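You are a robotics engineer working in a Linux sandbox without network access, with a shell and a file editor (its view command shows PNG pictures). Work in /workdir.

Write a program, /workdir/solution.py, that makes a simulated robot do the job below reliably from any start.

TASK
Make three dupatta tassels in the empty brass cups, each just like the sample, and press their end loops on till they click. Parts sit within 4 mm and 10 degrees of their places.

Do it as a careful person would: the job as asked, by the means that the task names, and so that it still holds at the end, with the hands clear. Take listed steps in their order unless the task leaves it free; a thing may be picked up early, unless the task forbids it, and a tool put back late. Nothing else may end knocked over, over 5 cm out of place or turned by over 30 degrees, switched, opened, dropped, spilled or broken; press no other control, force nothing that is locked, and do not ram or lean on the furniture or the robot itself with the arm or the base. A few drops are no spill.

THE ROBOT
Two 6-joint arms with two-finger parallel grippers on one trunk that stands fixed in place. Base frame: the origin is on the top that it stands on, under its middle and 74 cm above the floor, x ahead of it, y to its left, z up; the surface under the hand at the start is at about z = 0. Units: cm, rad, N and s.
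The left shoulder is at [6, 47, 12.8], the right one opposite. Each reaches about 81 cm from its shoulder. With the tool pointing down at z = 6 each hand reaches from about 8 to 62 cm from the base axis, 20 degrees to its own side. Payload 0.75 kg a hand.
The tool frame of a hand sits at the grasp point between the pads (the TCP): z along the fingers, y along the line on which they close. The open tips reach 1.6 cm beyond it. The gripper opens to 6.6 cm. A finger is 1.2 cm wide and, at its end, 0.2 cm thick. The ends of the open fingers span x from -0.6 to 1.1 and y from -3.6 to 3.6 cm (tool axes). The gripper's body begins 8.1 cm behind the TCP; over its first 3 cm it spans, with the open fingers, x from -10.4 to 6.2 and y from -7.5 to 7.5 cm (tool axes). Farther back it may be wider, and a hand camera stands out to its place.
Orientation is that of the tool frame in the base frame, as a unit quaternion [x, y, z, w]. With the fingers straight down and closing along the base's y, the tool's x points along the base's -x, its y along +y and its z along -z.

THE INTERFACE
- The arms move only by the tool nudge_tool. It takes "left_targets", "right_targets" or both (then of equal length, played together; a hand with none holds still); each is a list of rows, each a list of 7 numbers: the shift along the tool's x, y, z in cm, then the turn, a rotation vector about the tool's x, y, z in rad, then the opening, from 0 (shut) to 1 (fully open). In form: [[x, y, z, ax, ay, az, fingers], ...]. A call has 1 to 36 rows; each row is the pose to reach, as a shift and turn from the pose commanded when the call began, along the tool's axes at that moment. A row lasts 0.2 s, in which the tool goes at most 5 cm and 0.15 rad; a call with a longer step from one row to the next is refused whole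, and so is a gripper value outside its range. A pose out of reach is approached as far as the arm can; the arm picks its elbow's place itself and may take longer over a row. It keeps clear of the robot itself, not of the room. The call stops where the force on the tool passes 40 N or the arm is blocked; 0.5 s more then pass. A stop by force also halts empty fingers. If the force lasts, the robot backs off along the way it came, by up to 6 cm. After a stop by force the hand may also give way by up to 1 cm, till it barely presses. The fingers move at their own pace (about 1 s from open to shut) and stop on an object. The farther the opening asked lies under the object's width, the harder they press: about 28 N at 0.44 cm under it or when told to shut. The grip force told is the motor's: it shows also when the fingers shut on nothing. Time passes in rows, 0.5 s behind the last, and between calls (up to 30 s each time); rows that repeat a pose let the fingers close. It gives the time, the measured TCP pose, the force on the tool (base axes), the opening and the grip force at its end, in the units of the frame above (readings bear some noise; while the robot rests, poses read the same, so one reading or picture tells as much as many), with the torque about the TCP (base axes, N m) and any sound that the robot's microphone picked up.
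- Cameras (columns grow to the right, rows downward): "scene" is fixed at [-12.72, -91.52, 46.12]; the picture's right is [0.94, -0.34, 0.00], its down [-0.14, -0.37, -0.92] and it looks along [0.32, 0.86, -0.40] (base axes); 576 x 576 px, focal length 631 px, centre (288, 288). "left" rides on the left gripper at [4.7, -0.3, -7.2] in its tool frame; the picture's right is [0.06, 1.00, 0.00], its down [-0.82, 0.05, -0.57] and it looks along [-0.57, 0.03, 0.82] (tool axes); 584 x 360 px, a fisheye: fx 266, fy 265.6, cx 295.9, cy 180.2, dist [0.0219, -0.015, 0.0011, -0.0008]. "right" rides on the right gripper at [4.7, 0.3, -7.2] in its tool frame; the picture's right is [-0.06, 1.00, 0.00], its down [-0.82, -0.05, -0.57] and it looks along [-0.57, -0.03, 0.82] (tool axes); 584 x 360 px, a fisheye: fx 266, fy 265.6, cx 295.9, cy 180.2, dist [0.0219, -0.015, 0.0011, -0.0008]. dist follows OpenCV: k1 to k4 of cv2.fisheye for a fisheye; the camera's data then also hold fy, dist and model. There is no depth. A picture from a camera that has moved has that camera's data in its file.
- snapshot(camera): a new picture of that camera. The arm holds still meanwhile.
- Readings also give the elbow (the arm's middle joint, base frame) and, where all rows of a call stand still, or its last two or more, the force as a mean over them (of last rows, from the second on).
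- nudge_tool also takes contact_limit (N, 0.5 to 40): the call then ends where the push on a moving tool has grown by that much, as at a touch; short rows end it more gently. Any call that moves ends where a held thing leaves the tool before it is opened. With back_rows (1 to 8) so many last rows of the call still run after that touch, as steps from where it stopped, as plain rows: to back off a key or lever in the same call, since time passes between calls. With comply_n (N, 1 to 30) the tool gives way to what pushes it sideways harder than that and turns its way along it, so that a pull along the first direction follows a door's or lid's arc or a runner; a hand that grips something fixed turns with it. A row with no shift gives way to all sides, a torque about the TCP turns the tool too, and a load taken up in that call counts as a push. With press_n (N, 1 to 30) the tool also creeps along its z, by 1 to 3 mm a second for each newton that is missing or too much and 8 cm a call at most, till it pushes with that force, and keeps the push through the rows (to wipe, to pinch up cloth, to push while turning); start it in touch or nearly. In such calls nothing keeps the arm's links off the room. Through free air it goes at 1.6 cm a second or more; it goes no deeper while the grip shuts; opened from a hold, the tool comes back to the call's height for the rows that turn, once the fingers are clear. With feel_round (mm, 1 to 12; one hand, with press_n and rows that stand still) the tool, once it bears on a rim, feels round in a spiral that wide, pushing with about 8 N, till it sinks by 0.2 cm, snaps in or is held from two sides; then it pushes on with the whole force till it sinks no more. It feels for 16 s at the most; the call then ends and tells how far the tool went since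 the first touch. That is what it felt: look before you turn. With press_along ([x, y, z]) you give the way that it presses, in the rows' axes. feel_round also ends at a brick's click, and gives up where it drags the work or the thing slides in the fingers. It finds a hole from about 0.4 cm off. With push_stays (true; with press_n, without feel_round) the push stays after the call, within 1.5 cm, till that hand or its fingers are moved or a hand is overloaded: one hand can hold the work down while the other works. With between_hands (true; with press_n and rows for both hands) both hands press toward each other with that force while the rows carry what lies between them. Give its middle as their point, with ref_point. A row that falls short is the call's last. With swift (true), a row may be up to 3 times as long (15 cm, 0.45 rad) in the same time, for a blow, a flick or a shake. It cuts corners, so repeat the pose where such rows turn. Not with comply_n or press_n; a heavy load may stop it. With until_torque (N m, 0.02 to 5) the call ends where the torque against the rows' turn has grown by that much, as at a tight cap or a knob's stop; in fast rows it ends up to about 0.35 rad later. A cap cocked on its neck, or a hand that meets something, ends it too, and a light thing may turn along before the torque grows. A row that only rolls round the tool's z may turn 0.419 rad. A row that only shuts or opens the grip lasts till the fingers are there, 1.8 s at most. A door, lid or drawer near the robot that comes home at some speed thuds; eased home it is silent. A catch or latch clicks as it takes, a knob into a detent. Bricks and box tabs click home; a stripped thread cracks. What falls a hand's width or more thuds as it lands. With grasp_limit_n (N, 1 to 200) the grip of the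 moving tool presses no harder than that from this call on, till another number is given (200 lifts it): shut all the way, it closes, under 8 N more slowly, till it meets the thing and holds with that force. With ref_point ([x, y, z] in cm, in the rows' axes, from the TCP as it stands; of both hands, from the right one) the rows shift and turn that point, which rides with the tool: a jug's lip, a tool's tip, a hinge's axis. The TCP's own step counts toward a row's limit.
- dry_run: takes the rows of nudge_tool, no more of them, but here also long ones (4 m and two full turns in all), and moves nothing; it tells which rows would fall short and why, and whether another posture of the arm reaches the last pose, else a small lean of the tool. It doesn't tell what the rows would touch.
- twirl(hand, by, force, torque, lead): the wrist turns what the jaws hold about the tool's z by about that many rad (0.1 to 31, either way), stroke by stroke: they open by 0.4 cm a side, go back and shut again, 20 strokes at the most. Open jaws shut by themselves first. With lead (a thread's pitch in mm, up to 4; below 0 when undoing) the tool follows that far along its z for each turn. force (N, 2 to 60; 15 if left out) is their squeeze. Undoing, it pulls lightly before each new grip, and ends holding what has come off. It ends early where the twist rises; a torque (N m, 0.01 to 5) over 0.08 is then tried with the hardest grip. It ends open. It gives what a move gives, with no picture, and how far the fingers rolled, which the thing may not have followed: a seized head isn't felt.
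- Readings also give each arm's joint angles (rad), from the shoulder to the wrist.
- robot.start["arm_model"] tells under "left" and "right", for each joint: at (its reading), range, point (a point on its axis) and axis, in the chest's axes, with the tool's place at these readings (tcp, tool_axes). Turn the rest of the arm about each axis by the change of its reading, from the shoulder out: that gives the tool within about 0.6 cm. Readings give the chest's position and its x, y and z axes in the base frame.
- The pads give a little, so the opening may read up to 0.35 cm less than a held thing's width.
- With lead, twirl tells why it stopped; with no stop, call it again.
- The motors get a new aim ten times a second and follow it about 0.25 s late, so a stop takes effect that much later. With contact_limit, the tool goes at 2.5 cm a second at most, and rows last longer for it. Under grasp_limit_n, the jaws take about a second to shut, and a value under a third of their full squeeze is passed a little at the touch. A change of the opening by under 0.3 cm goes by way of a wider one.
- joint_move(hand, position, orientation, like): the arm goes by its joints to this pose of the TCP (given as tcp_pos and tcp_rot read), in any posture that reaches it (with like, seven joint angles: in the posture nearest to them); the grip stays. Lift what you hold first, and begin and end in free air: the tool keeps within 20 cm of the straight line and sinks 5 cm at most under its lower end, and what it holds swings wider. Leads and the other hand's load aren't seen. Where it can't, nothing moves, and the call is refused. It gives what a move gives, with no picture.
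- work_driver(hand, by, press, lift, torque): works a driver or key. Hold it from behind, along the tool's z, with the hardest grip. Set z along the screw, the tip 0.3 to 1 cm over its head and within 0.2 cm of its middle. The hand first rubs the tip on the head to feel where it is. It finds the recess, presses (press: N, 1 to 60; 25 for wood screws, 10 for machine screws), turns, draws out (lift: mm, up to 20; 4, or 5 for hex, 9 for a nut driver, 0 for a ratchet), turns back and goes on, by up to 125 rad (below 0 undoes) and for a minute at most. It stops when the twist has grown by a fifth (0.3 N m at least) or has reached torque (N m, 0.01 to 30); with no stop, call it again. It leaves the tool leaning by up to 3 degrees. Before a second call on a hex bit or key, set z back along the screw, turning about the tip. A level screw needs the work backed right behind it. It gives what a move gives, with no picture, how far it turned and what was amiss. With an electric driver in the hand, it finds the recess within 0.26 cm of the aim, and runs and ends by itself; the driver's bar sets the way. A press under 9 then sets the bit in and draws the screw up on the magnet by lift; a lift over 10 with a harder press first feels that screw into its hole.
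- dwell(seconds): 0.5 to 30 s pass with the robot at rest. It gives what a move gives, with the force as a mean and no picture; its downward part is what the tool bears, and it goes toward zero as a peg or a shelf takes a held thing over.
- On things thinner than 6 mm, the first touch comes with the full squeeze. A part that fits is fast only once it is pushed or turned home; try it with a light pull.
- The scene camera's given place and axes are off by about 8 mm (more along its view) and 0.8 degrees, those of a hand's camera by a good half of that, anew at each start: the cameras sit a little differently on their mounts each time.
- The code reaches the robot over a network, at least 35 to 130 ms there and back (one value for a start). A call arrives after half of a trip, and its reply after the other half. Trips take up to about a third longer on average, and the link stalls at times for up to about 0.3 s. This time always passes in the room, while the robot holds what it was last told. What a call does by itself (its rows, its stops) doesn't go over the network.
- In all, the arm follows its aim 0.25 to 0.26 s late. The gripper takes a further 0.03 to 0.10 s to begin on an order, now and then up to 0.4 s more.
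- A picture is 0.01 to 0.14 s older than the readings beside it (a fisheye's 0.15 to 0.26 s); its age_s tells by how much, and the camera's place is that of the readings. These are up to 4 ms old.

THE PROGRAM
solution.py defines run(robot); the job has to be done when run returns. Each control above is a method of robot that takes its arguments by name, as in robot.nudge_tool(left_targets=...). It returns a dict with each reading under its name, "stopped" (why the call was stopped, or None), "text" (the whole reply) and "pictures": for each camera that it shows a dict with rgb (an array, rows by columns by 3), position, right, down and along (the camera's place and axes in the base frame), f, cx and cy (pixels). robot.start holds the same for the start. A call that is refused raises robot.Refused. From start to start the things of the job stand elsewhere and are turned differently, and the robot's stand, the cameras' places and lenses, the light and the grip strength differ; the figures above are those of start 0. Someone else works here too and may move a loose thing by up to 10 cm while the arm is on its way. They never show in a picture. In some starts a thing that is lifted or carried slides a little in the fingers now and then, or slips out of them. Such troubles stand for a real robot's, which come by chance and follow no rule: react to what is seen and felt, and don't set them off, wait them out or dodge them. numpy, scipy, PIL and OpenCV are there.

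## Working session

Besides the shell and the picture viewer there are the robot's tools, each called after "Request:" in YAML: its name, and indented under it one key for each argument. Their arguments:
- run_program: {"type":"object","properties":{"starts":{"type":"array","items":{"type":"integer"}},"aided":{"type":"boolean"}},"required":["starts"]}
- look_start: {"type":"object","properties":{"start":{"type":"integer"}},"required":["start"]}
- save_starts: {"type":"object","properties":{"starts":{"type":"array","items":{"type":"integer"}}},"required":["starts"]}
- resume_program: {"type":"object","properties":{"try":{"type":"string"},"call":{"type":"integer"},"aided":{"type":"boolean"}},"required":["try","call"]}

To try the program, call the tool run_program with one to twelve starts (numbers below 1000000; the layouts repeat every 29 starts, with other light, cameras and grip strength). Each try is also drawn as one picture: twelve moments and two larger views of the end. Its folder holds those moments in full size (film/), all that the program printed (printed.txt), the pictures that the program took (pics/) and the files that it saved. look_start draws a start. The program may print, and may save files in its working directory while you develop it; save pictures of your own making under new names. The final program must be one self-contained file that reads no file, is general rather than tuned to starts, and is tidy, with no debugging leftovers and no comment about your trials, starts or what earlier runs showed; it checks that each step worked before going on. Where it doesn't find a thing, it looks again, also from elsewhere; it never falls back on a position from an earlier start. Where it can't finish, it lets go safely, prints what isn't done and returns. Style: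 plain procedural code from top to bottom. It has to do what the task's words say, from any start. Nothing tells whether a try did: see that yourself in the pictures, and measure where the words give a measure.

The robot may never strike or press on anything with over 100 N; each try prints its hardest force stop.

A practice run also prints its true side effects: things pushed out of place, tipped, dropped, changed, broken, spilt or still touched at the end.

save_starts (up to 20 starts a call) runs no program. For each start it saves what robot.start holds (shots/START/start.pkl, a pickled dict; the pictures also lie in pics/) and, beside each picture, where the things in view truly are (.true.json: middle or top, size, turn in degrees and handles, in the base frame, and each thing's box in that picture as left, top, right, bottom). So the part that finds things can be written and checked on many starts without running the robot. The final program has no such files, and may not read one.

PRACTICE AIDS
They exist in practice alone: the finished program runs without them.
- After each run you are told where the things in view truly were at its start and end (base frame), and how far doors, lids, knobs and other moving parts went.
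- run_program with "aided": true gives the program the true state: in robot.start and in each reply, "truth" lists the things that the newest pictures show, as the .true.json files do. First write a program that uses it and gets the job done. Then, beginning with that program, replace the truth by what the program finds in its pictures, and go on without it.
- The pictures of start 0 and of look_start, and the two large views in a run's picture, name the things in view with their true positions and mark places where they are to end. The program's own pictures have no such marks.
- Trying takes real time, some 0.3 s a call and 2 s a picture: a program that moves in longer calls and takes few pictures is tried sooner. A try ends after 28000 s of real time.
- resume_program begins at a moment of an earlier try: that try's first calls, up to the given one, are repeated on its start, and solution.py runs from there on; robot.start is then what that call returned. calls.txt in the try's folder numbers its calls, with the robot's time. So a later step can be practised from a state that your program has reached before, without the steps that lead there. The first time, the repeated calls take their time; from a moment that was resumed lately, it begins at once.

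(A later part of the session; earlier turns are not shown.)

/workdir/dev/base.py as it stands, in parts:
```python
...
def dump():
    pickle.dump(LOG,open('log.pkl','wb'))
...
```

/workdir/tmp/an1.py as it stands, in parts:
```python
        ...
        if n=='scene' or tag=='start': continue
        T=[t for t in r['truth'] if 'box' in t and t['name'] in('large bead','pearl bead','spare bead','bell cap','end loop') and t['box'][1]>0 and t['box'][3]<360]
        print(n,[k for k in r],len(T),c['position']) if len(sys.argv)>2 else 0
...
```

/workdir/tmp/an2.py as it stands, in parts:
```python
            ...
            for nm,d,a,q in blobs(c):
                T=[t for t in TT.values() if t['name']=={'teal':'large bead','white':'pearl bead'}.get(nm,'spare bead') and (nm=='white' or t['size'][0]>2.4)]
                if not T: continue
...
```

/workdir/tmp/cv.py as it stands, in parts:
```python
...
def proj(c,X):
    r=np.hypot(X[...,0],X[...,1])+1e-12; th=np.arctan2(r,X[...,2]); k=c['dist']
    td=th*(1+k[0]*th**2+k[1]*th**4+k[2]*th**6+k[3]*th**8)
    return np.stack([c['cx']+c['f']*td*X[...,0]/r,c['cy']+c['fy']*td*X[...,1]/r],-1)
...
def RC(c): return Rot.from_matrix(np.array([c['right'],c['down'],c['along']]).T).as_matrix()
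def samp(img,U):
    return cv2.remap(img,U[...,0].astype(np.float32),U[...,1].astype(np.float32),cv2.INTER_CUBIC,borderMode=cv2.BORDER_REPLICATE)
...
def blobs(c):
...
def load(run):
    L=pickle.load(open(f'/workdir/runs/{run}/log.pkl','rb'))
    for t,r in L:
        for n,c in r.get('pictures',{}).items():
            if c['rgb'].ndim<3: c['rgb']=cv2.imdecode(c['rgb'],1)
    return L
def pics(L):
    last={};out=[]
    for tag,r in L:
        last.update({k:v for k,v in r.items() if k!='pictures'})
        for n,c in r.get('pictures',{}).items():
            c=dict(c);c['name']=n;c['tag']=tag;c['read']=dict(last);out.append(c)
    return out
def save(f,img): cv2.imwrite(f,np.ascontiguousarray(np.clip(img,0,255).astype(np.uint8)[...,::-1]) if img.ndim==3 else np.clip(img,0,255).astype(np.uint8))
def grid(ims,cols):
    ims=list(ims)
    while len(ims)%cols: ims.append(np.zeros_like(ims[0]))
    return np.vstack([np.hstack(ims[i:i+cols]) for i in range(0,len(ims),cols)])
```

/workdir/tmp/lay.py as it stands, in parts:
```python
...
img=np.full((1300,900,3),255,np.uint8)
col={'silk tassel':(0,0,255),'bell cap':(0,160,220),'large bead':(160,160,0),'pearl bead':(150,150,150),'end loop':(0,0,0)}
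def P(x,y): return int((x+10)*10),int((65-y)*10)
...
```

View /workdir/tmp/a.png

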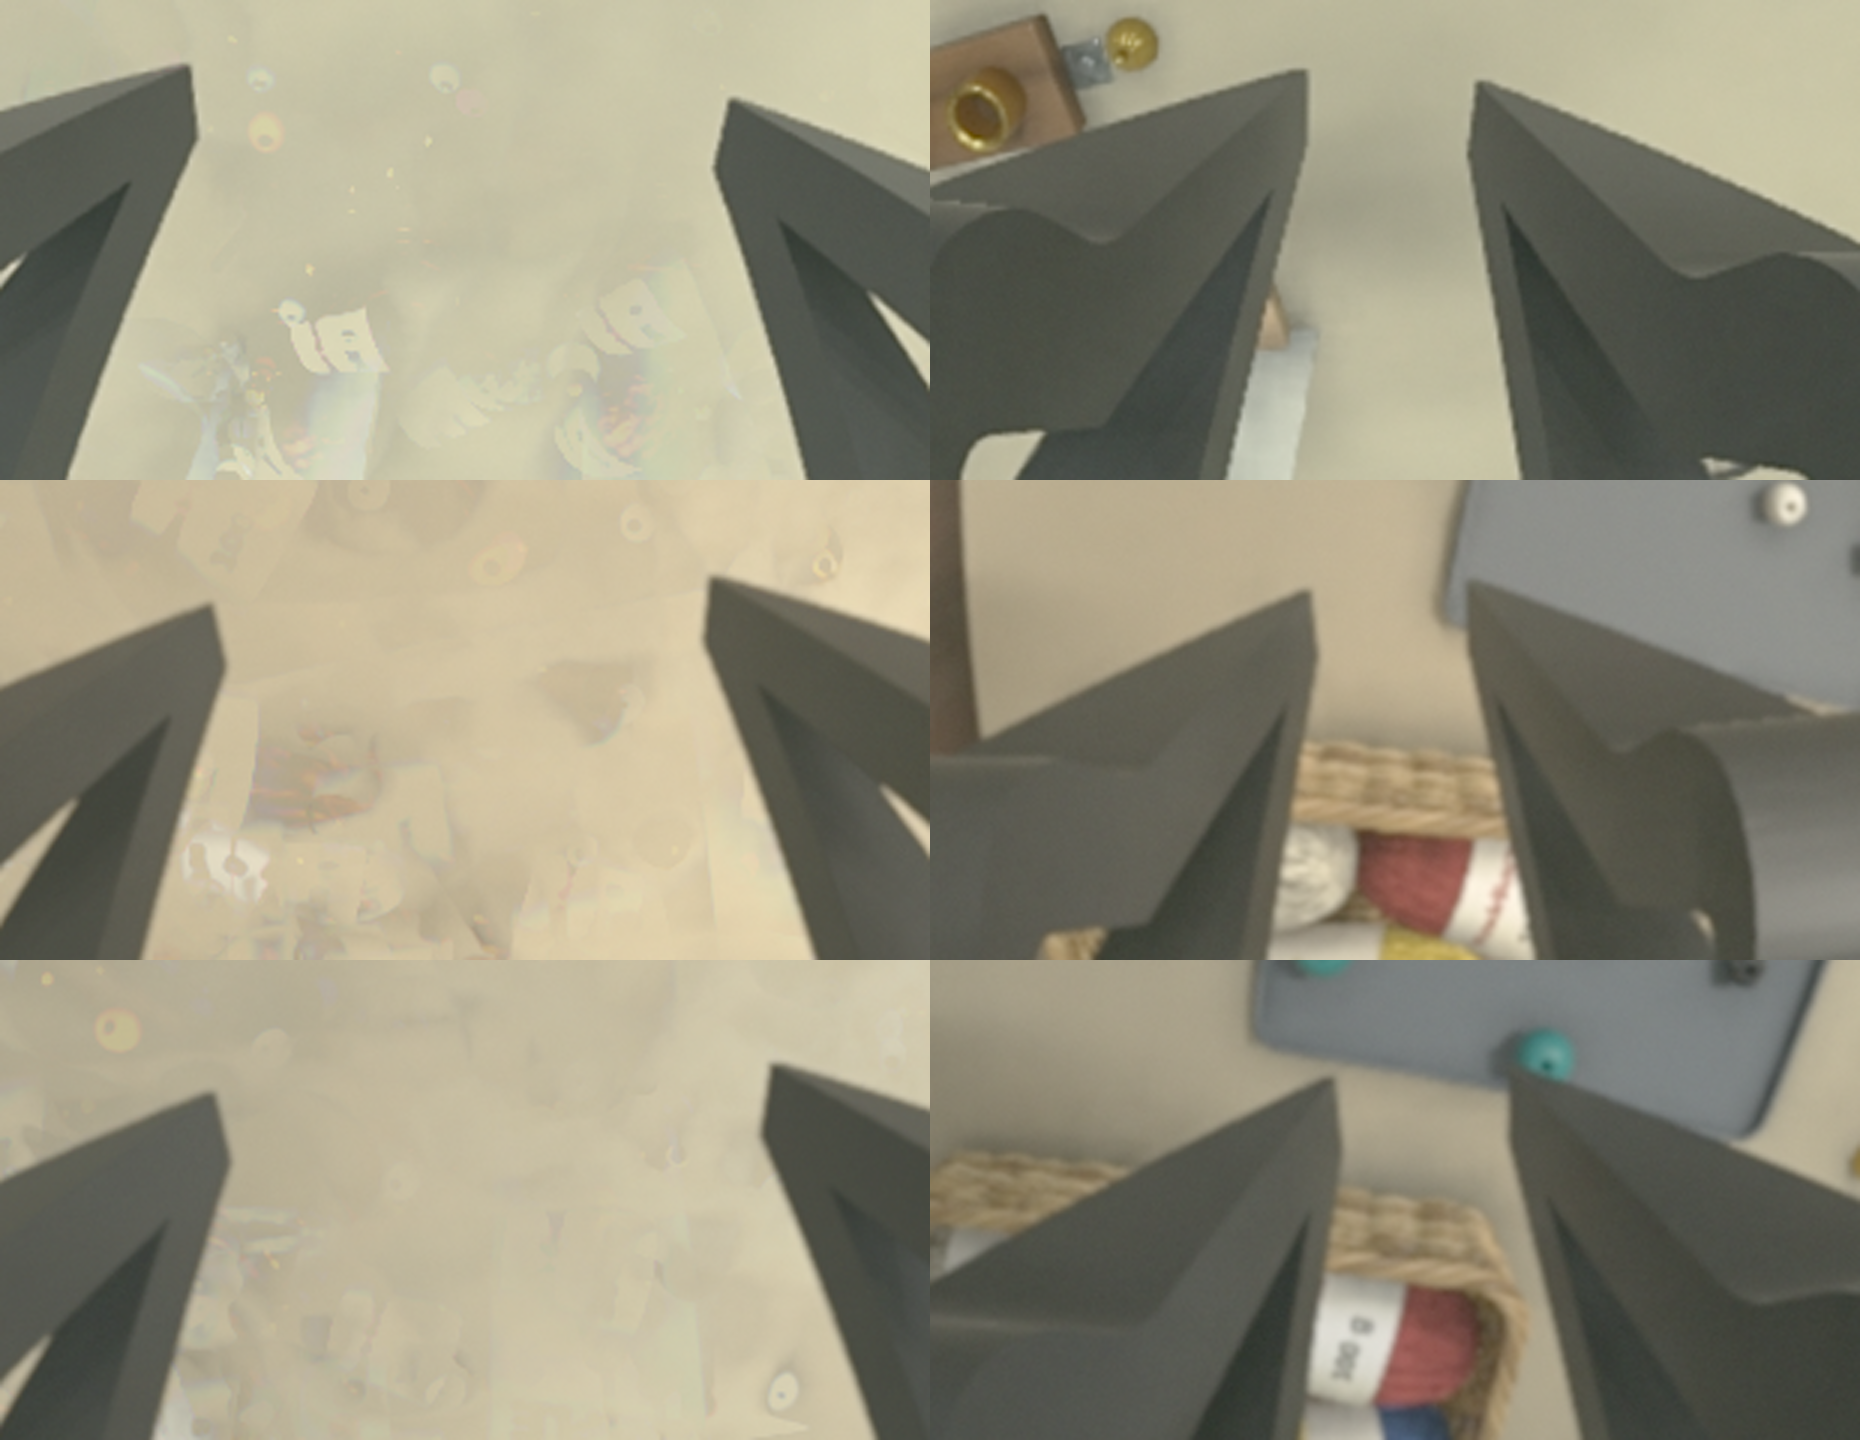

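```bash
cd /workdir; cat > tmp/f2.py <<'E'
from cv import *
# model: per finger polyline in tool frame: A(outer) -> T1 -> T2 -> C(inner); y measured outward from the inner face
def nominal(c,h):
    r=c['read'];R=Rot.from_quat(r[h+'_tcp_rot']).as_matrix()
    return R.T@(c['position']-np.array(r[h+'_tcp_pos'])),R.T@RC(c)
data=[];noms={'left':[],'right':[]}
for s in (0,2,5,6,7,11,15,22):
    Pall=pics(load(f'006_start{s}'))
    for h in ('left','right'):
        P=[c for c in Pall if c['name']==h]
        nm=[nominal(c,h) for c in P];p0=np.mean([n[0] for n in nm],0);R0=Rot.from_matrix([n[1] for n in nm]).mean().as_matrix()
        noms[h].append(np.r_[p0,R0.ravel(),P[0]['f'],P[0]['cx'],P[0]['cy']])
        O=[c for c in P if c['tag']!='fing'];med=np.sort(np.array([c['rgb'][...,0] for c in O]),0)[-3]
        ims=[(med.astype(np.float32),np.mean([c['read'][h+'_grip_width'] for c in O]))]+[(c['rgb'][...,0].astype(np.float32),c['read'][h+'_grip_width']) for c in P if c['tag']=='fing']
        data.append(dict(c=P[0],p0=p0,R0=R0,ims=ims,s=s,h=h))
for h in noms: print(h,np.mean(noms[h],0).round(4).tolist(),np.std(noms[h],0).round(3).tolist())
g0=np.array([1.2,0.8,-0.4, 0.5,0.05,1.6, -0.5,0,1.6, -0.6,0,-0.9])
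def pts(g,w,n=(8,5,10)):
    V=g.reshape(4,3);out=[];T=[]
    for s in(-1,1):
        for k in range(3):
            t=np.linspace(0.15,0.85,n[k])[:,None];X=V[k]+(V[k+1]-V[k])*t;d=np.tile(V[k+1]-V[k],(n[k],1))
            X[:,1]=s*(X[:,1]+w/2);d[:,1]*=s;out.append(X);T.append(d*s)
    return np.vstack(out),np.vstack(T)
def P2(d,x,X): return proj(d['c'],(X-d['p0']-x[:3])@(d['R0']@Rot.from_rotvec(x[3:]/57.3).as_matrix()))
def normals(d,x,X,T):
    U=P2(d,x,X);t=P2(d,x,X+0.01*T)-U;t/=np.linalg.norm(t,axis=1)[:,None];return U,np.c_[-t[:,1],t[:,0]]
X=[]
for d in data:
    im,w=d['ims'][0];X3,T=pts(g0,w);best=None
    dark=cv2.GaussianBlur(im,(0,0),2)
    for a in np.arange(-1.2,1.21,.1):
      for b in np.arange(-1.2,1.21,.1):
        for cc in np.arange(-1.2,1.21,.3):
            x=np.r_[d['R0']@[a,b,cc],0,0,0];U,N=normals(d,x,X3,T)
            sc=(samp(dark,(U+3*N)[None])-samp(dark,(U-3*N)[None])).mean()
            if best is None or sc>best[0]:best=(sc,x)
    X.append(best[1])
X=np.array(X);g=g0.copy()
for rng in (6,4,3,2.5,2.5):
    M=[]
    for d,x in zip(data,X):
        for im,w in d['ims']:
            X3,T=pts(g,w);U,N=normals(d,x,X3,T);s=np.arange(-rng-2,rng+2.01,0.25)
            pr=samp(im,U[:,None]+s[None,:,None]*N[:,None]);gr=ndi.gaussian_filter1d(pr,3,axis=1,order=1)
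            k=gr[:,8:-8].argmax(1)+8;i=np.arange(len(k));a,b,c=gr[i,k-1],gr[i,k],gr[i,k+1];o=s[k]+0.25*np.clip(0.5*(a-c)/(a-2*b+c-1e-9),-1,1)
            M.append((U+o[:,None]*N,N,b>2.5))
    def f(v):
        gg=v[:12];XX=v[12:].reshape(-1,6);out=[];i=0
        for d,x in zip(data,XX):
            for im,w in d['ims']:
                E,N,ok=M[i];i+=1;out.append((np.sum((P2(d,x,pts(gg,w)[0])-E)*N,1)*ok)/0.3)
        return np.r_[np.concatenate(out),(XX/[.4,.4,.4,.35,.35,.35]).ravel(),(gg[2]+0.4)*100,(gg[11]+0.9)*100,(gg-g0)/1]
    s=least_squares(f,np.r_[g,X.ravel()],loss='soft_l1',max_nfev=12);g=s.x[:12];X=s.x[12:].reshape(-1,6)
    print(g.reshape(4,3).round(3).tolist(),np.median(abs(s.fun))*0.3)
print(X, X.mean(0),X.std(0))
pickle.dump({(d['s'],d['h']):x for d,x in zip(data,X)},open('tmp/mount.pkl','wb'))
E
time python3 tmp/f2.py
```

```text
left [4.7472, -0.281, -7.153, 0.0596, -0.8166, -0.5741, 0.9982, 0.0488, 0.0342, 0.0001, -0.5752, 0.818, 266.0, 295.9, 180.2] [0.007, 0.005, 0.005, 0.001, 0.0, 0.001, 0.0, 0.001, 0.001, 0.001, 0.001, 0.0, 0.0, 0.0, 0.0]
right [4.7528, 0.2687, -7.1151, -0.0602, -0.8168, -0.5738, 0.9982, -0.0492, -0.0348, 0.0002, -0.5748, 0.8183, 266.0, 295.9, 180.2] [0.087, 0.067, 0.036, 0.001, 0.0, 0.001, 0.0, 0.0, 0.001, 0.001, 0.001, 0.0, 0.0, 0.0, 0.0]
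[[1.388, 1.325, -0.402], [0.912, 0.008, 1.885], [-0.136, -0.0, 1.871], [-0.797, 0.169, -0.899]] 0.15851113572687534
[[1.301, 1.254, -0.402], [0.936, 0.004, 1.898], [-0.097, -0.007, 1.866], [-1.072, 0.263, -0.904]] 0.16279806297628266
[[1.247, 1.047, -0.4], [0.923, 0.007, 1.553], [-0.106, -0.007, 1.505], [-0.988, 0.241, -0.899]] 0.16257313234617254
[[1.246, 1.131, -0.4], [0.926, 0.007, 1.634], [-0.103, -0.007, 1.587], [-1.009, 0.247, -0.9]] 0.16094651147192443
[[1.244, 1.107, -0.4], [0.924, 0.007, 1.61], [-0.103, -0.007, 1.56], [-1.007, 0.246, -0.9]] 0.16118273429233232
[[ 0.52 -0.05 -0.09 -0.18  0.11 -0.02]
 [-0.33 -0.47  0.85 -0.37 -0.07 -0.29]
 [ 0.29  0.29 -0.44  0.15  0.26  0.01]
 [ 0.12  0.18 -0.85  0.23  0.1   0.02]
 [ 0.89  0.18 -0.61 -0.57  0.01 -0.19]
 [-0.47 -0.18  0.05  0.24  0.3   0.31]
 [-0.59 -0.39  0.52 -0.01  0.74 -0.01]
 [-0.5   0.06  0.83 -0.    0.28 -0.2 ]
 [-0.39 -0.13 -0.21  0.1   0.48 -0.01]
 [-0.16 -0.4   0.28 -0.16 -0.25  0.  ]
 [-0.24  0.17  0.61  0.4   0.46 -0.4 ]
 [ 0.65 -0.13 -0.78  0.   -0.26 -0.21]
 [-0.5   0.07 -0.16  0.18  0.67 -0.28]
 [ 0.81  0.1  -1.13 -0.18  0.23 -0.16]
 [ 0.21 -0.17  0.24 -0.13  0.42  0.04]
 [ 0.18 -0.    0.29  0.01 -0.13 -0.1 ]] [ 0.03 -0.05 -0.04 -0.02  0.21 -0.09] [0.48 0.22 0.59 0.24 0.29 0.17]
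real	1m34.523s
user	1m37.401s
sys	0m0.636s
```

```bash
cd /workdir
cat > dev/core.py <<'E'
import cv2
import numpy as np
from scipy import ndimage, sparse
from scipy.sparse.linalg import splu
from scipy.spatial.transform import Rotation

HANDS = ("left", "right")
JOINTS = [0, 1, 3, 4, 5, 6]
UP = np.array([0.0, 0.0, 1.0])
ARM = {}

def unit(v):
    return v / np.linalg.norm(v, axis=-1, keepdims=True)

def turn(v):
    return cv2.Rodrigues(np.asarray(v, float))[0]

def turn_of(R):
    return Rotation.from_matrix(R).as_rotvec()

def square(R):
    return Rotation.from_matrix(R).as_matrix()

def load_arm(start, hand):
    model = start["arm_model"][hand]
    lift = np.array([0, 0, start["chest position"][2]])
    ARM[hand] = dict(axis=unit(np.array(model["axis"])[JOINTS]), point=np.array(model["point"])[JOINTS] + lift,
        at=np.array(model["at"])[JOINTS], range=np.array(model["range"])[JOINTS],
        tcp=np.array(model["tcp"]) + lift, axes=square(np.array(model["tool_axes"]).T))

def chain(hand, q):
    arm = ARM[hand]
    R, t = np.eye(3), np.zeros(3)
    axes, points = [], []
    for axis, point, angle in zip(arm["axis"], arm["point"], q - arm["at"]):
        axes.append(R @ axis)
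        points.append(R @ point + t)
        R = R @ turn(axis * angle)
        t = points[-1] - R @ point
    return R @ arm["tcp"] + t, R @ arm["axes"], np.array(axes), np.array(points)
E
cat > tmp/an4.py <<'E'
from cv import *
sys.path.insert(0,'dev')
import core
from core import *
import warnings; warnings.simplefilter('ignore')
out={}
for s in (0,2,5,6,7,11,15,22):
    L=load(f'006_start{s}');P=pics(L);TT={}
    for tag,r in L:
        for t in r.get('truth',[]): TT[tuple(t['centre'])]=t
    for h in HANDS:
        load_arm(L[0][1],h);V=[]
        for c in P:
            if c['name']!=h or c['tag']=='fing': continue
            r=c['read'];q=np.array(r[h+'_joint angles'])[JOINTS]
            p,A,ax,pt=chain(h,q)
            V.append(dict(q=q,p=np.array(c['position']),R=RC(c),ax=ax,pt=pt,A=A,tp=p,B=[b for b in blobs(c) if b[0] in('teal','white')],F=np.r_[r[h+'_force'],r[h+'_moment']],c={k:v for k,v in c.items() if k not in('rgb','read')}))
        out[s,h]=(V,TT)
pickle.dump(out,open('tmp/b4.pkl','wb'))
E
cat > tmp/an5.py <<'E'
from cv import *
sys.path.insert(0,'dev')
from core import turn
D=pickle.load(open('tmp/b4.pkl','rb'));M=pickle.load(open('tmp/mount.pkl','rb'))
sz=dict(off=[1,1,1,2.5,2,1.5],camp=[.1]*3,camr=[.3]*3,sag=[.3]*3,base=[.3,.3,.2,.4,.4],fric=[.1]*6,gain=[.5]*6,rad=[.05,.05],cen=[1,1],len=[.2]*2)
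def pose(v,o,m):
    ax,pt=v['ax'],v['pt'];rad=pt[4]-pt[1];lev=np.hypot(*rad[:2]);le=np.hypot(*(pt[4]-pt[2])[:2])
    dq=o['off']+o['gain']*v['q'];dq=dq+np.array([0,o['sag'][0]*(lev-30)/15,o['sag'][1]*(le-27)/10,0,o['sag'][2]*np.hypot(*v['A'][:2,2]),0])
    tq=np.einsum('ij,ij->i',ax,np.cross((v['tp']-pt)/100,v['F'][:3])+v['F'][3:])
    dq=dq+o['fric']*tq/np.array([2,3,2,.4,.4,.1])
    R=v['R'];p=v['p']+v['A']@(m[:3]+o['camp'])+o['len'][0]*(pt[2]-pt[1])/30+o['len'][1]*(pt[4]-pt[2])/30;R=R@turn(o['camr']/57.3)
    for j in range(5,-1,-1):
        T=turn(ax[j]*dq[j]/57.3);p=pt[j]+T@(p-pt[j]);R=T@R
    T=turn(np.r_[o['base'][3:]/57.3,0]);return pt[0]+T@(p-pt[0])+o['base'][:3],T@R
def un(x,names):
    o={k:np.zeros(len(v)) for k,v in sz.items()};i=0
    for n in names:o[n]=x[i:i+len(sz[n])]*sz[n];i+=len(sz[n])
    return o
def fit(V,m,names,fs=1):
    def f(x):
        o=un(x,names);out=[]
        for v in V:
            if not len(v['X']): continue
            p,R=pose(v,o,m);Y=(v['X']-p)@R;n=np.linalg.norm(Y,axis=1)
            out.append(np.c_[266*(Y/n[:,None]-v['D'])/.4,266*((np.where(v['k'],1.27+o['rad'][0],.92+o['rad'][1]))/n-np.sin(v['a']))/.5])
        return np.r_[np.vstack(out).ravel(),x]
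    n=sum(len(sz[k]) for k in names);s=least_squares(f,np.zeros(n),loss='soft_l1',f_scale=2*fs,max_nfev=15)
    return un(s.x,names),s.fun[:-n].reshape(-1,4)*.4,s.cost
res={};cal={}
for key,(V,TT) in D.items():
    m=M[key];o=un([],[])
    for gate in (.12,.06,.025,.015):
        for v in V:
            p,R=pose(v,o,m);ob=[]
            for nm,d,a,q in v['B']:
                X=np.array([t['centre'] for t in TT.values() if t['name']=={'teal':'large bead','white':'pearl bead'}[nm]])
                if nm=='teal':X[:,2]-=.05
                Y=(X-p)@R;n=np.linalg.norm(Y,axis=1);ang=np.arccos(Y@d/n);i=ang.argmin()
                if ang[i]<gate and abs(np.sin(a)*n[i]/(1.27 if nm=='teal' else .92)-1)<.2: ob.append((X[i],d,a,nm=='teal'))
            v['X'],v['D'],v['a'],v['k']=[np.array([b[i] for b in ob]) for i in range(4)]
        o,e,c=fit(V,m,['off','camp','camr','base','rad'])
    cal[key]=[pose(v,o,m) for v in V]
    print(key,len(e),np.median(np.linalg.norm(e[:,:3],axis=1)).round(2),*[f'{k} {o[k]}' for k in('off','camp','camr','base','rad')])
    B=['off','camp','camr','rad']
    for names in ([],['base'],['base','sag'],['base','fric'],['base','gain'],['base','len'],['sag','fric']):
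        o,e,c=fit(V,m,B+names);res.setdefault(tuple(names),[]).append((c,np.median(np.linalg.norm(e[:,:3],axis=1)),o))
for k,v in res.items(): print(k,np.round([x[0] for x in v]).astype(int),np.mean([x[1] for x in v]).round(3),{n:(np.mean([x[2][n] for x in v],0),np.std([x[2][n] for x in v],0)) for n in k[-1:]})
pickle.dump(cal,open('tmp/cal.pkl','wb'))
E
python3 tmp/an4.py; time python3 tmp/an5.py
```

```text
(0, 'left') 32 0.47 off [ 0.57  0.31  0.04 -1.04  0.28 -0.23] camp [0.02 0.1  0.  ] camr [0.26 0.22 0.07] base [ 0.31 -0.1   0.16  0.06 -0.41] rad [-0.09 -0.05]
(0, 'right') 32 0.23 off [ 1.05 -0.05 -0.28 -3.34 -1.42 -1.11] camp [ 0.01 -0.08  0.  ] camr [-0.34 -0.1  -0.05] base [-0.54  0.32 -0.15 -0.11  0.12] rad [-0.06  0.  ]
(2, 'left') 32 0.35 off [-0.77 -0.58  0.19  2.32 -3.42  2.78] camp [-0.03  0.09  0.04] camr [0.35 0.3  0.01] base [-1.22  0.15  0.08  0.    0.24] rad [-0.04  0.  ]
(2, 'right') 41 0.61 off [ 0.65  0.38 -0.11 -1.56  1.9   2.26] camp [-0.05 -0.02  0.03] camr [ 0.29 -0.02  0.08] base [ 0.68  0.1  -0.07 -0.17 -0.47] rad [-0.09 -0.01]
(5, 'left') 39 0.44 off [-1.08  0.03  0.3   3.7  -0.4  -1.62] camp [-0.11  0.1  -0.02] camr [-0.1  -0.01 -0.03] base [-0.01  0.34  0.   -0.19 -0.25] rad [-0.07 -0.05]
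(5, 'right') 29 0.44 off [ 0.36 -0.64 -0.46 -0.67  0.53  4.29] camp [ 0.02 -0.07 -0.  ] camr [0.11 0.33 0.49] base [ 0.11  0.04 -0.22  0.14  0.85] rad [-0.02 -0.03]
(6, 'left') 37 0.35 off [ 0.85 -0.16 -0.44 -2.9   2.32 -2.52] camp [-0.04  0.14  0.13] camr [-0.15  0.35  0.23] base [ 0.68 -0.14  0.06  0.52  0.3 ] rad [-0.05 -0.01]
(6, 'right') 39 0.48 off [ 1.01  0.64 -0.37 -2.83  2.74  2.22] camp [-0.05  0.02  0.04] camr [0.12 0.05 0.09] base [0.95 0.07 0.03 0.12 0.01] rad [-0.04 -0.09]
(7, 'left') 33 0.43 off [-0.89 -0.15  0.47  2.7   0.56  0.97] camp [-0.03  0.15  0.02] camr [-0.01  0.26  0.03] base [ 0.44  0.17 -0.2  -0.11 -0.36] rad [-0.06 -0.02]
(7, 'right') 42 0.42 off [ 0.95  0.3   0.08 -2.81  0.36  2.3 ] camp [-0.08  0.13 -0.03] camr [-0.14 -0.07 -0.07] base [ 0.46 -0.01  0.03 -0.04  0.05] rad [-0.05 -0.01]
(11, 'left') 36 0.4 off [ 0.87  0.16 -0.76 -3.05 -1.21  2.22] camp [-0.1   0.08  0.04] camr [ 0.62  0.16 -0.04] base [-0.68 -0.26 -0.05  0.23  0.34] rad [-0.07 -0.03]
(11, 'right') 27 0.29 off [ 0.07 -0.2   0.03 -0.43  1.06  3.21] camp [-0.1   0.02  0.03] camr [ 0.25 -0.34 -0.13] base [ 0.4   0.07 -0.05 -0.25  0.13] rad [-0.02 -0.05]
(15, 'left') 38 0.4 off [-0.72 -0.37  1.04  2.86 -4.46  0.75] camp [-0.08  0.14 -0.02] camr [-0.13  0.22 -0.01] base [-1.28  0.16  0.22  0.02  0.2 ] rad [-0.06  0.01]
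(15, 'right') 41 0.28 off [ 1.13 -0.18 -0.17 -3.6   0.76 -3.54] camp [-0.09 -0.01  0.01] camr [-0.12  0.18  0.  ] base [ 0.14  0.27 -0.14 -0.28  0.16] rad [-0.01  0.04]
(22, 'left') 42 0.45 off [ 0.8   0.07  0.14 -2.32 -1.1  -1.56] camp [-0.05  0.14 -0.  ] camr [0.02 0.23 0.11] base [-0.28 -0.23  0.06  0.35 -0.26] rad [-0.03 -0.  ]
(22, 'right') 32 0.34 off [ 0.06  0.15  0.08  0.1   0.56 -3.91] camp [ 0.02 -0.01 -0.02] camr [ 0.24 -0.01 -0.12] base [ 0.39 -0.02 -0.22 -0.08 -0.5 ] rad [-0.01 -0.01]
() [ 69 154  99 219  59  64  80 216  60 139  71  64 149  59  49  97] 0.747 {}
('base',) [41 28 30 91 36 41 33 51 33 59 46 20 45 25 36 50] 0.399 {'base': (array([ 0.03,  0.06, -0.03,  0.01,  0.01]), array([0.64, 0.17, 0.13, 0.21, 0.35]))}
('base', 'sag') [40 27 26 90 35 39 29 51 30 57 45 20 41 22 34 49] 0.375 {'sag': (array([-0.02,  0.01, -0.17]), array([0.06, 0.23, 0.09]))}
('base', 'fric') [33 24 26 81 35 33 31 44 30 55 38 15 35 23 33 42] 0.355 {'fric': (array([ 0.02, -0.01,  0.01,  0.02,  0.  ,  0.01]), array([0.07, 0.05, 0.02, 0.04, 0.01, 0.06]))}
('base', 'gain') [38 27 24 88 35 40 28 46 31 57 45 19 42 23 31 48] 0.368 {'gain': (array([-0.05, -0.08, -0.01, -0.07,  0.1 , -0.  ]), array([0.1 , 0.15, 0.11, 0.17, 0.11, 0.1 ]))}
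('base', 'len') [40 27 28 91 35 40 32 50 32 58 45 20 45 25 35 48] 0.394 {'len': (array([ 0.02, -0.05]), array([0.07, 0.08]))}
('sag', 'fric') [ 54 127  69 182  51  57  68 167  55 122  57  45 128  50  39  71] 0.595 {'fric': (array([-0.  , -0.02,  0.  ,  0.02,  0.01,  0.02]), array([0.07, 0.1 , 0.04, 0.08, 0.02, 0.1 ]))}
real	4m46.718s
user	4m41.402s
sys	0m0.172s
```

```bash
cd /workdir
cat > tmp/c1.py <<'E'
from cv import *
import matplotlib; matplotlib.use('Agg'); import matplotlib.pyplot as plt
E
python3 tmp/c1.py; cat > tmp/c1.py <<'E'
from cv import *
cal=pickle.load(open('tmp/cal.pkl','rb'))
def patch(c,p,R,X,half,n):
    d=X-p;dist=np.linalg.norm(d);d=d/dist;e1=np.cross(d,[0,0,1]);e1/=np.linalg.norm(e1);e2=np.cross(d,e1)
    g=np.linspace(-half,half,n);Y=(X+g[None,:,None]*e1+g[:,None,None]*e2-p)@R
    return samp(c['rgb'],proj(c,Y))
rows=[];stats={}
for s in (0,2,5,6,7,11,15,22):
    L=load(f'006_start{s}');P=pics(L);TT={}
    for tag,r in L:
        for t in r.get('truth',[]): TT[tuple(t['centre'])]=t
    best={}
    for h in('left','right'):
        tc=[]
        for c,(p,R) in zip([c for c in P if c['name']==h and c['tag']!='fing'],cal[s,h]):
            im=c['rgb'][:125,60:-60].reshape(-1,3).astype(float)+1
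            u=np.log(im[:,0]/im[:,1]);v=np.log(im[:,2]/im[:,1]);ok=(u>-.05)&(u<.3)&(v<-.15)&(v>-.7)&(im[:,1]>70)
            tab=np.median(im[ok],0);tc.append(tab)
            for t in TT.values():
                nm=t['name'];X=np.array(t['centre'])
                if nm=='spare bead': nm+=str(t['size'][0])+('a' if X[1]>-30 and X[0]>26 or X[1]>-25 else 'b')
                if nm=='silk tassel':X[2]=5
                if nm=='end loop':X[2]-=.6
                U=proj(c,(X-p)@R)
                if not(12<U[1]<115 and 80<U[0]<500) or not any(k in nm for k in('bead','cap','loop','silk')) or 'tray' in nm: continue
                pa=patch(c,p,R,X,2.5,100);dist=np.linalg.norm(X-p)
                best.setdefault(nm,[]).append((dist,pa))
                k=pa[42:58,42:58].reshape(-1,3).mean(0)/tab
                stats.setdefault(nm,[]).append([np.log(k[0]/k[1]),np.log(k[2]/k[1]),np.log(k[1])])
        tc=np.array(tc);print(s,h,tc.mean(0).round(),np.log(tc[:,[0,2]]/tc[:,[1]]).mean(0),np.log(tc[:,[0,2]]/tc[:,[1]]).std(0),tc[:,1].min(),tc[:,1].max())
    row=[]
    for nm,k in(('bell cap',5),('end loop',5),('pearl bead',3),('spare bead2.6a',2),('silk tassel',2),('large bead',1)):
        B=sorted(best.get(nm,[]),key=lambda b:b[0]);row+=[B[int(i)][1] if B else np.zeros((100,100,3),np.uint8) for i in np.linspace(0,len(B)*.8,k)]
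    rows.append(np.hstack(row))
save('tmp/a.png',np.vstack(rows))
for k,v in stats.items(): print(k,len(v),np.percentile(v,[2,50,98],axis=0).T.round(2).tolist())
E
python3 tmp/c1.py
```

```text
0 left [188. 178. 132.] [ 0.06 -0.3 ] [0.   0.02] 138.0 199.0
0 right [167. 155. 118.] [ 0.07 -0.27] [0.   0.01] 138.0 176.0
2 left [154. 155. 122.] [-0.01 -0.24] [0.01 0.01] 130.0 174.0
2 right [164. 146. 109.] [ 0.11 -0.29] [0.   0.01] 124.0 167.0
5 left [181. 167. 127.] [ 0.08 -0.28] [0.01 0.02] 139.0 201.0
5 right [143. 133. 102.] [ 0.07 -0.27] [0.01 0.01] 117.0 154.0
6 left [159. 151. 114.] [ 0.05 -0.28] [0.01 0.01] 136.0 178.0
6 right [158. 146. 107.] [ 0.07 -0.31] [0.01 0.01] 116.0 178.0
7 left [178. 166. 128.] [ 0.07 -0.26] [0.01 0.01] 135.0 191.0
7 right [150. 139. 109.] [ 0.07 -0.25] [0.01 0.01] 121.0 159.0
11 left [208. 189. 141.] [ 0.1 -0.3] [0.01 0.02] 164.0 207.0
11 right [202. 194. 150.] [ 0.04 -0.26] [0.02 0.01] 170.0 229.0
15 left [166. 161. 124.] [ 0.03 -0.26] [0.   0.01] 136.0 198.0
15 right [173. 172. 137.] [ 0.01 -0.23] [0.01 0.01] 136.0 213.0
22 left [199. 180. 127.] [ 0.1  -0.35] [0.02 0.02] 154.0 205.0
22 right [191. 164. 115.] [ 0.15 -0.35] [0.01 0.01] 128.0 191.0
silk tassel 65 [[0.38, 0.63, 0.8], [-0.29, 0.06, 0.32], [-1.35, -1.0, -0.75]]
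bell cap 110 [[0.01, 0.13, 0.2], [-0.79, -0.64, 0.04], [-0.72, -0.41, 0.07]]
pearl bead 118 [[-0.1, -0.06, -0.04], [0.07, 0.13, 0.2], [-0.1, 0.2, 0.39]]
large bead 115 [[-0.91, -0.79, -0.67], [0.14, 0.17, 0.2], [-0.56, -0.29, -0.08]]
spare bead1.9a 47 [[-0.17, -0.13, -0.1], [0.13, 0.18, 0.22], [-1.49, -1.07, -0.67]]
spare bead2.6a 78 [[0.02, 0.11, 0.49], [-0.9, -0.77, 0.42], [-0.38, 0.07, 0.3]]
end loop 109 [[0.01, 0.09, 0.14], [-0.6, -0.45, -0.16], [-0.63, -0.33, -0.01]]
spare bead2.6b 25 [[0.38, 0.46, 0.51], [0.36, 0.41, 0.45], [-0.5, -0.35, -0.1]]Traceback (most recent call last):
  File "/workdir/tmp/c1.py", line 2, in <module>
    import matplotlib; matplotlib.use('Agg'); import matplotlib.pyplot as plt
    ^^^^^^^^^^^^^^^^^
ModuleNotFoundError: No module named 'matplotlib'
```

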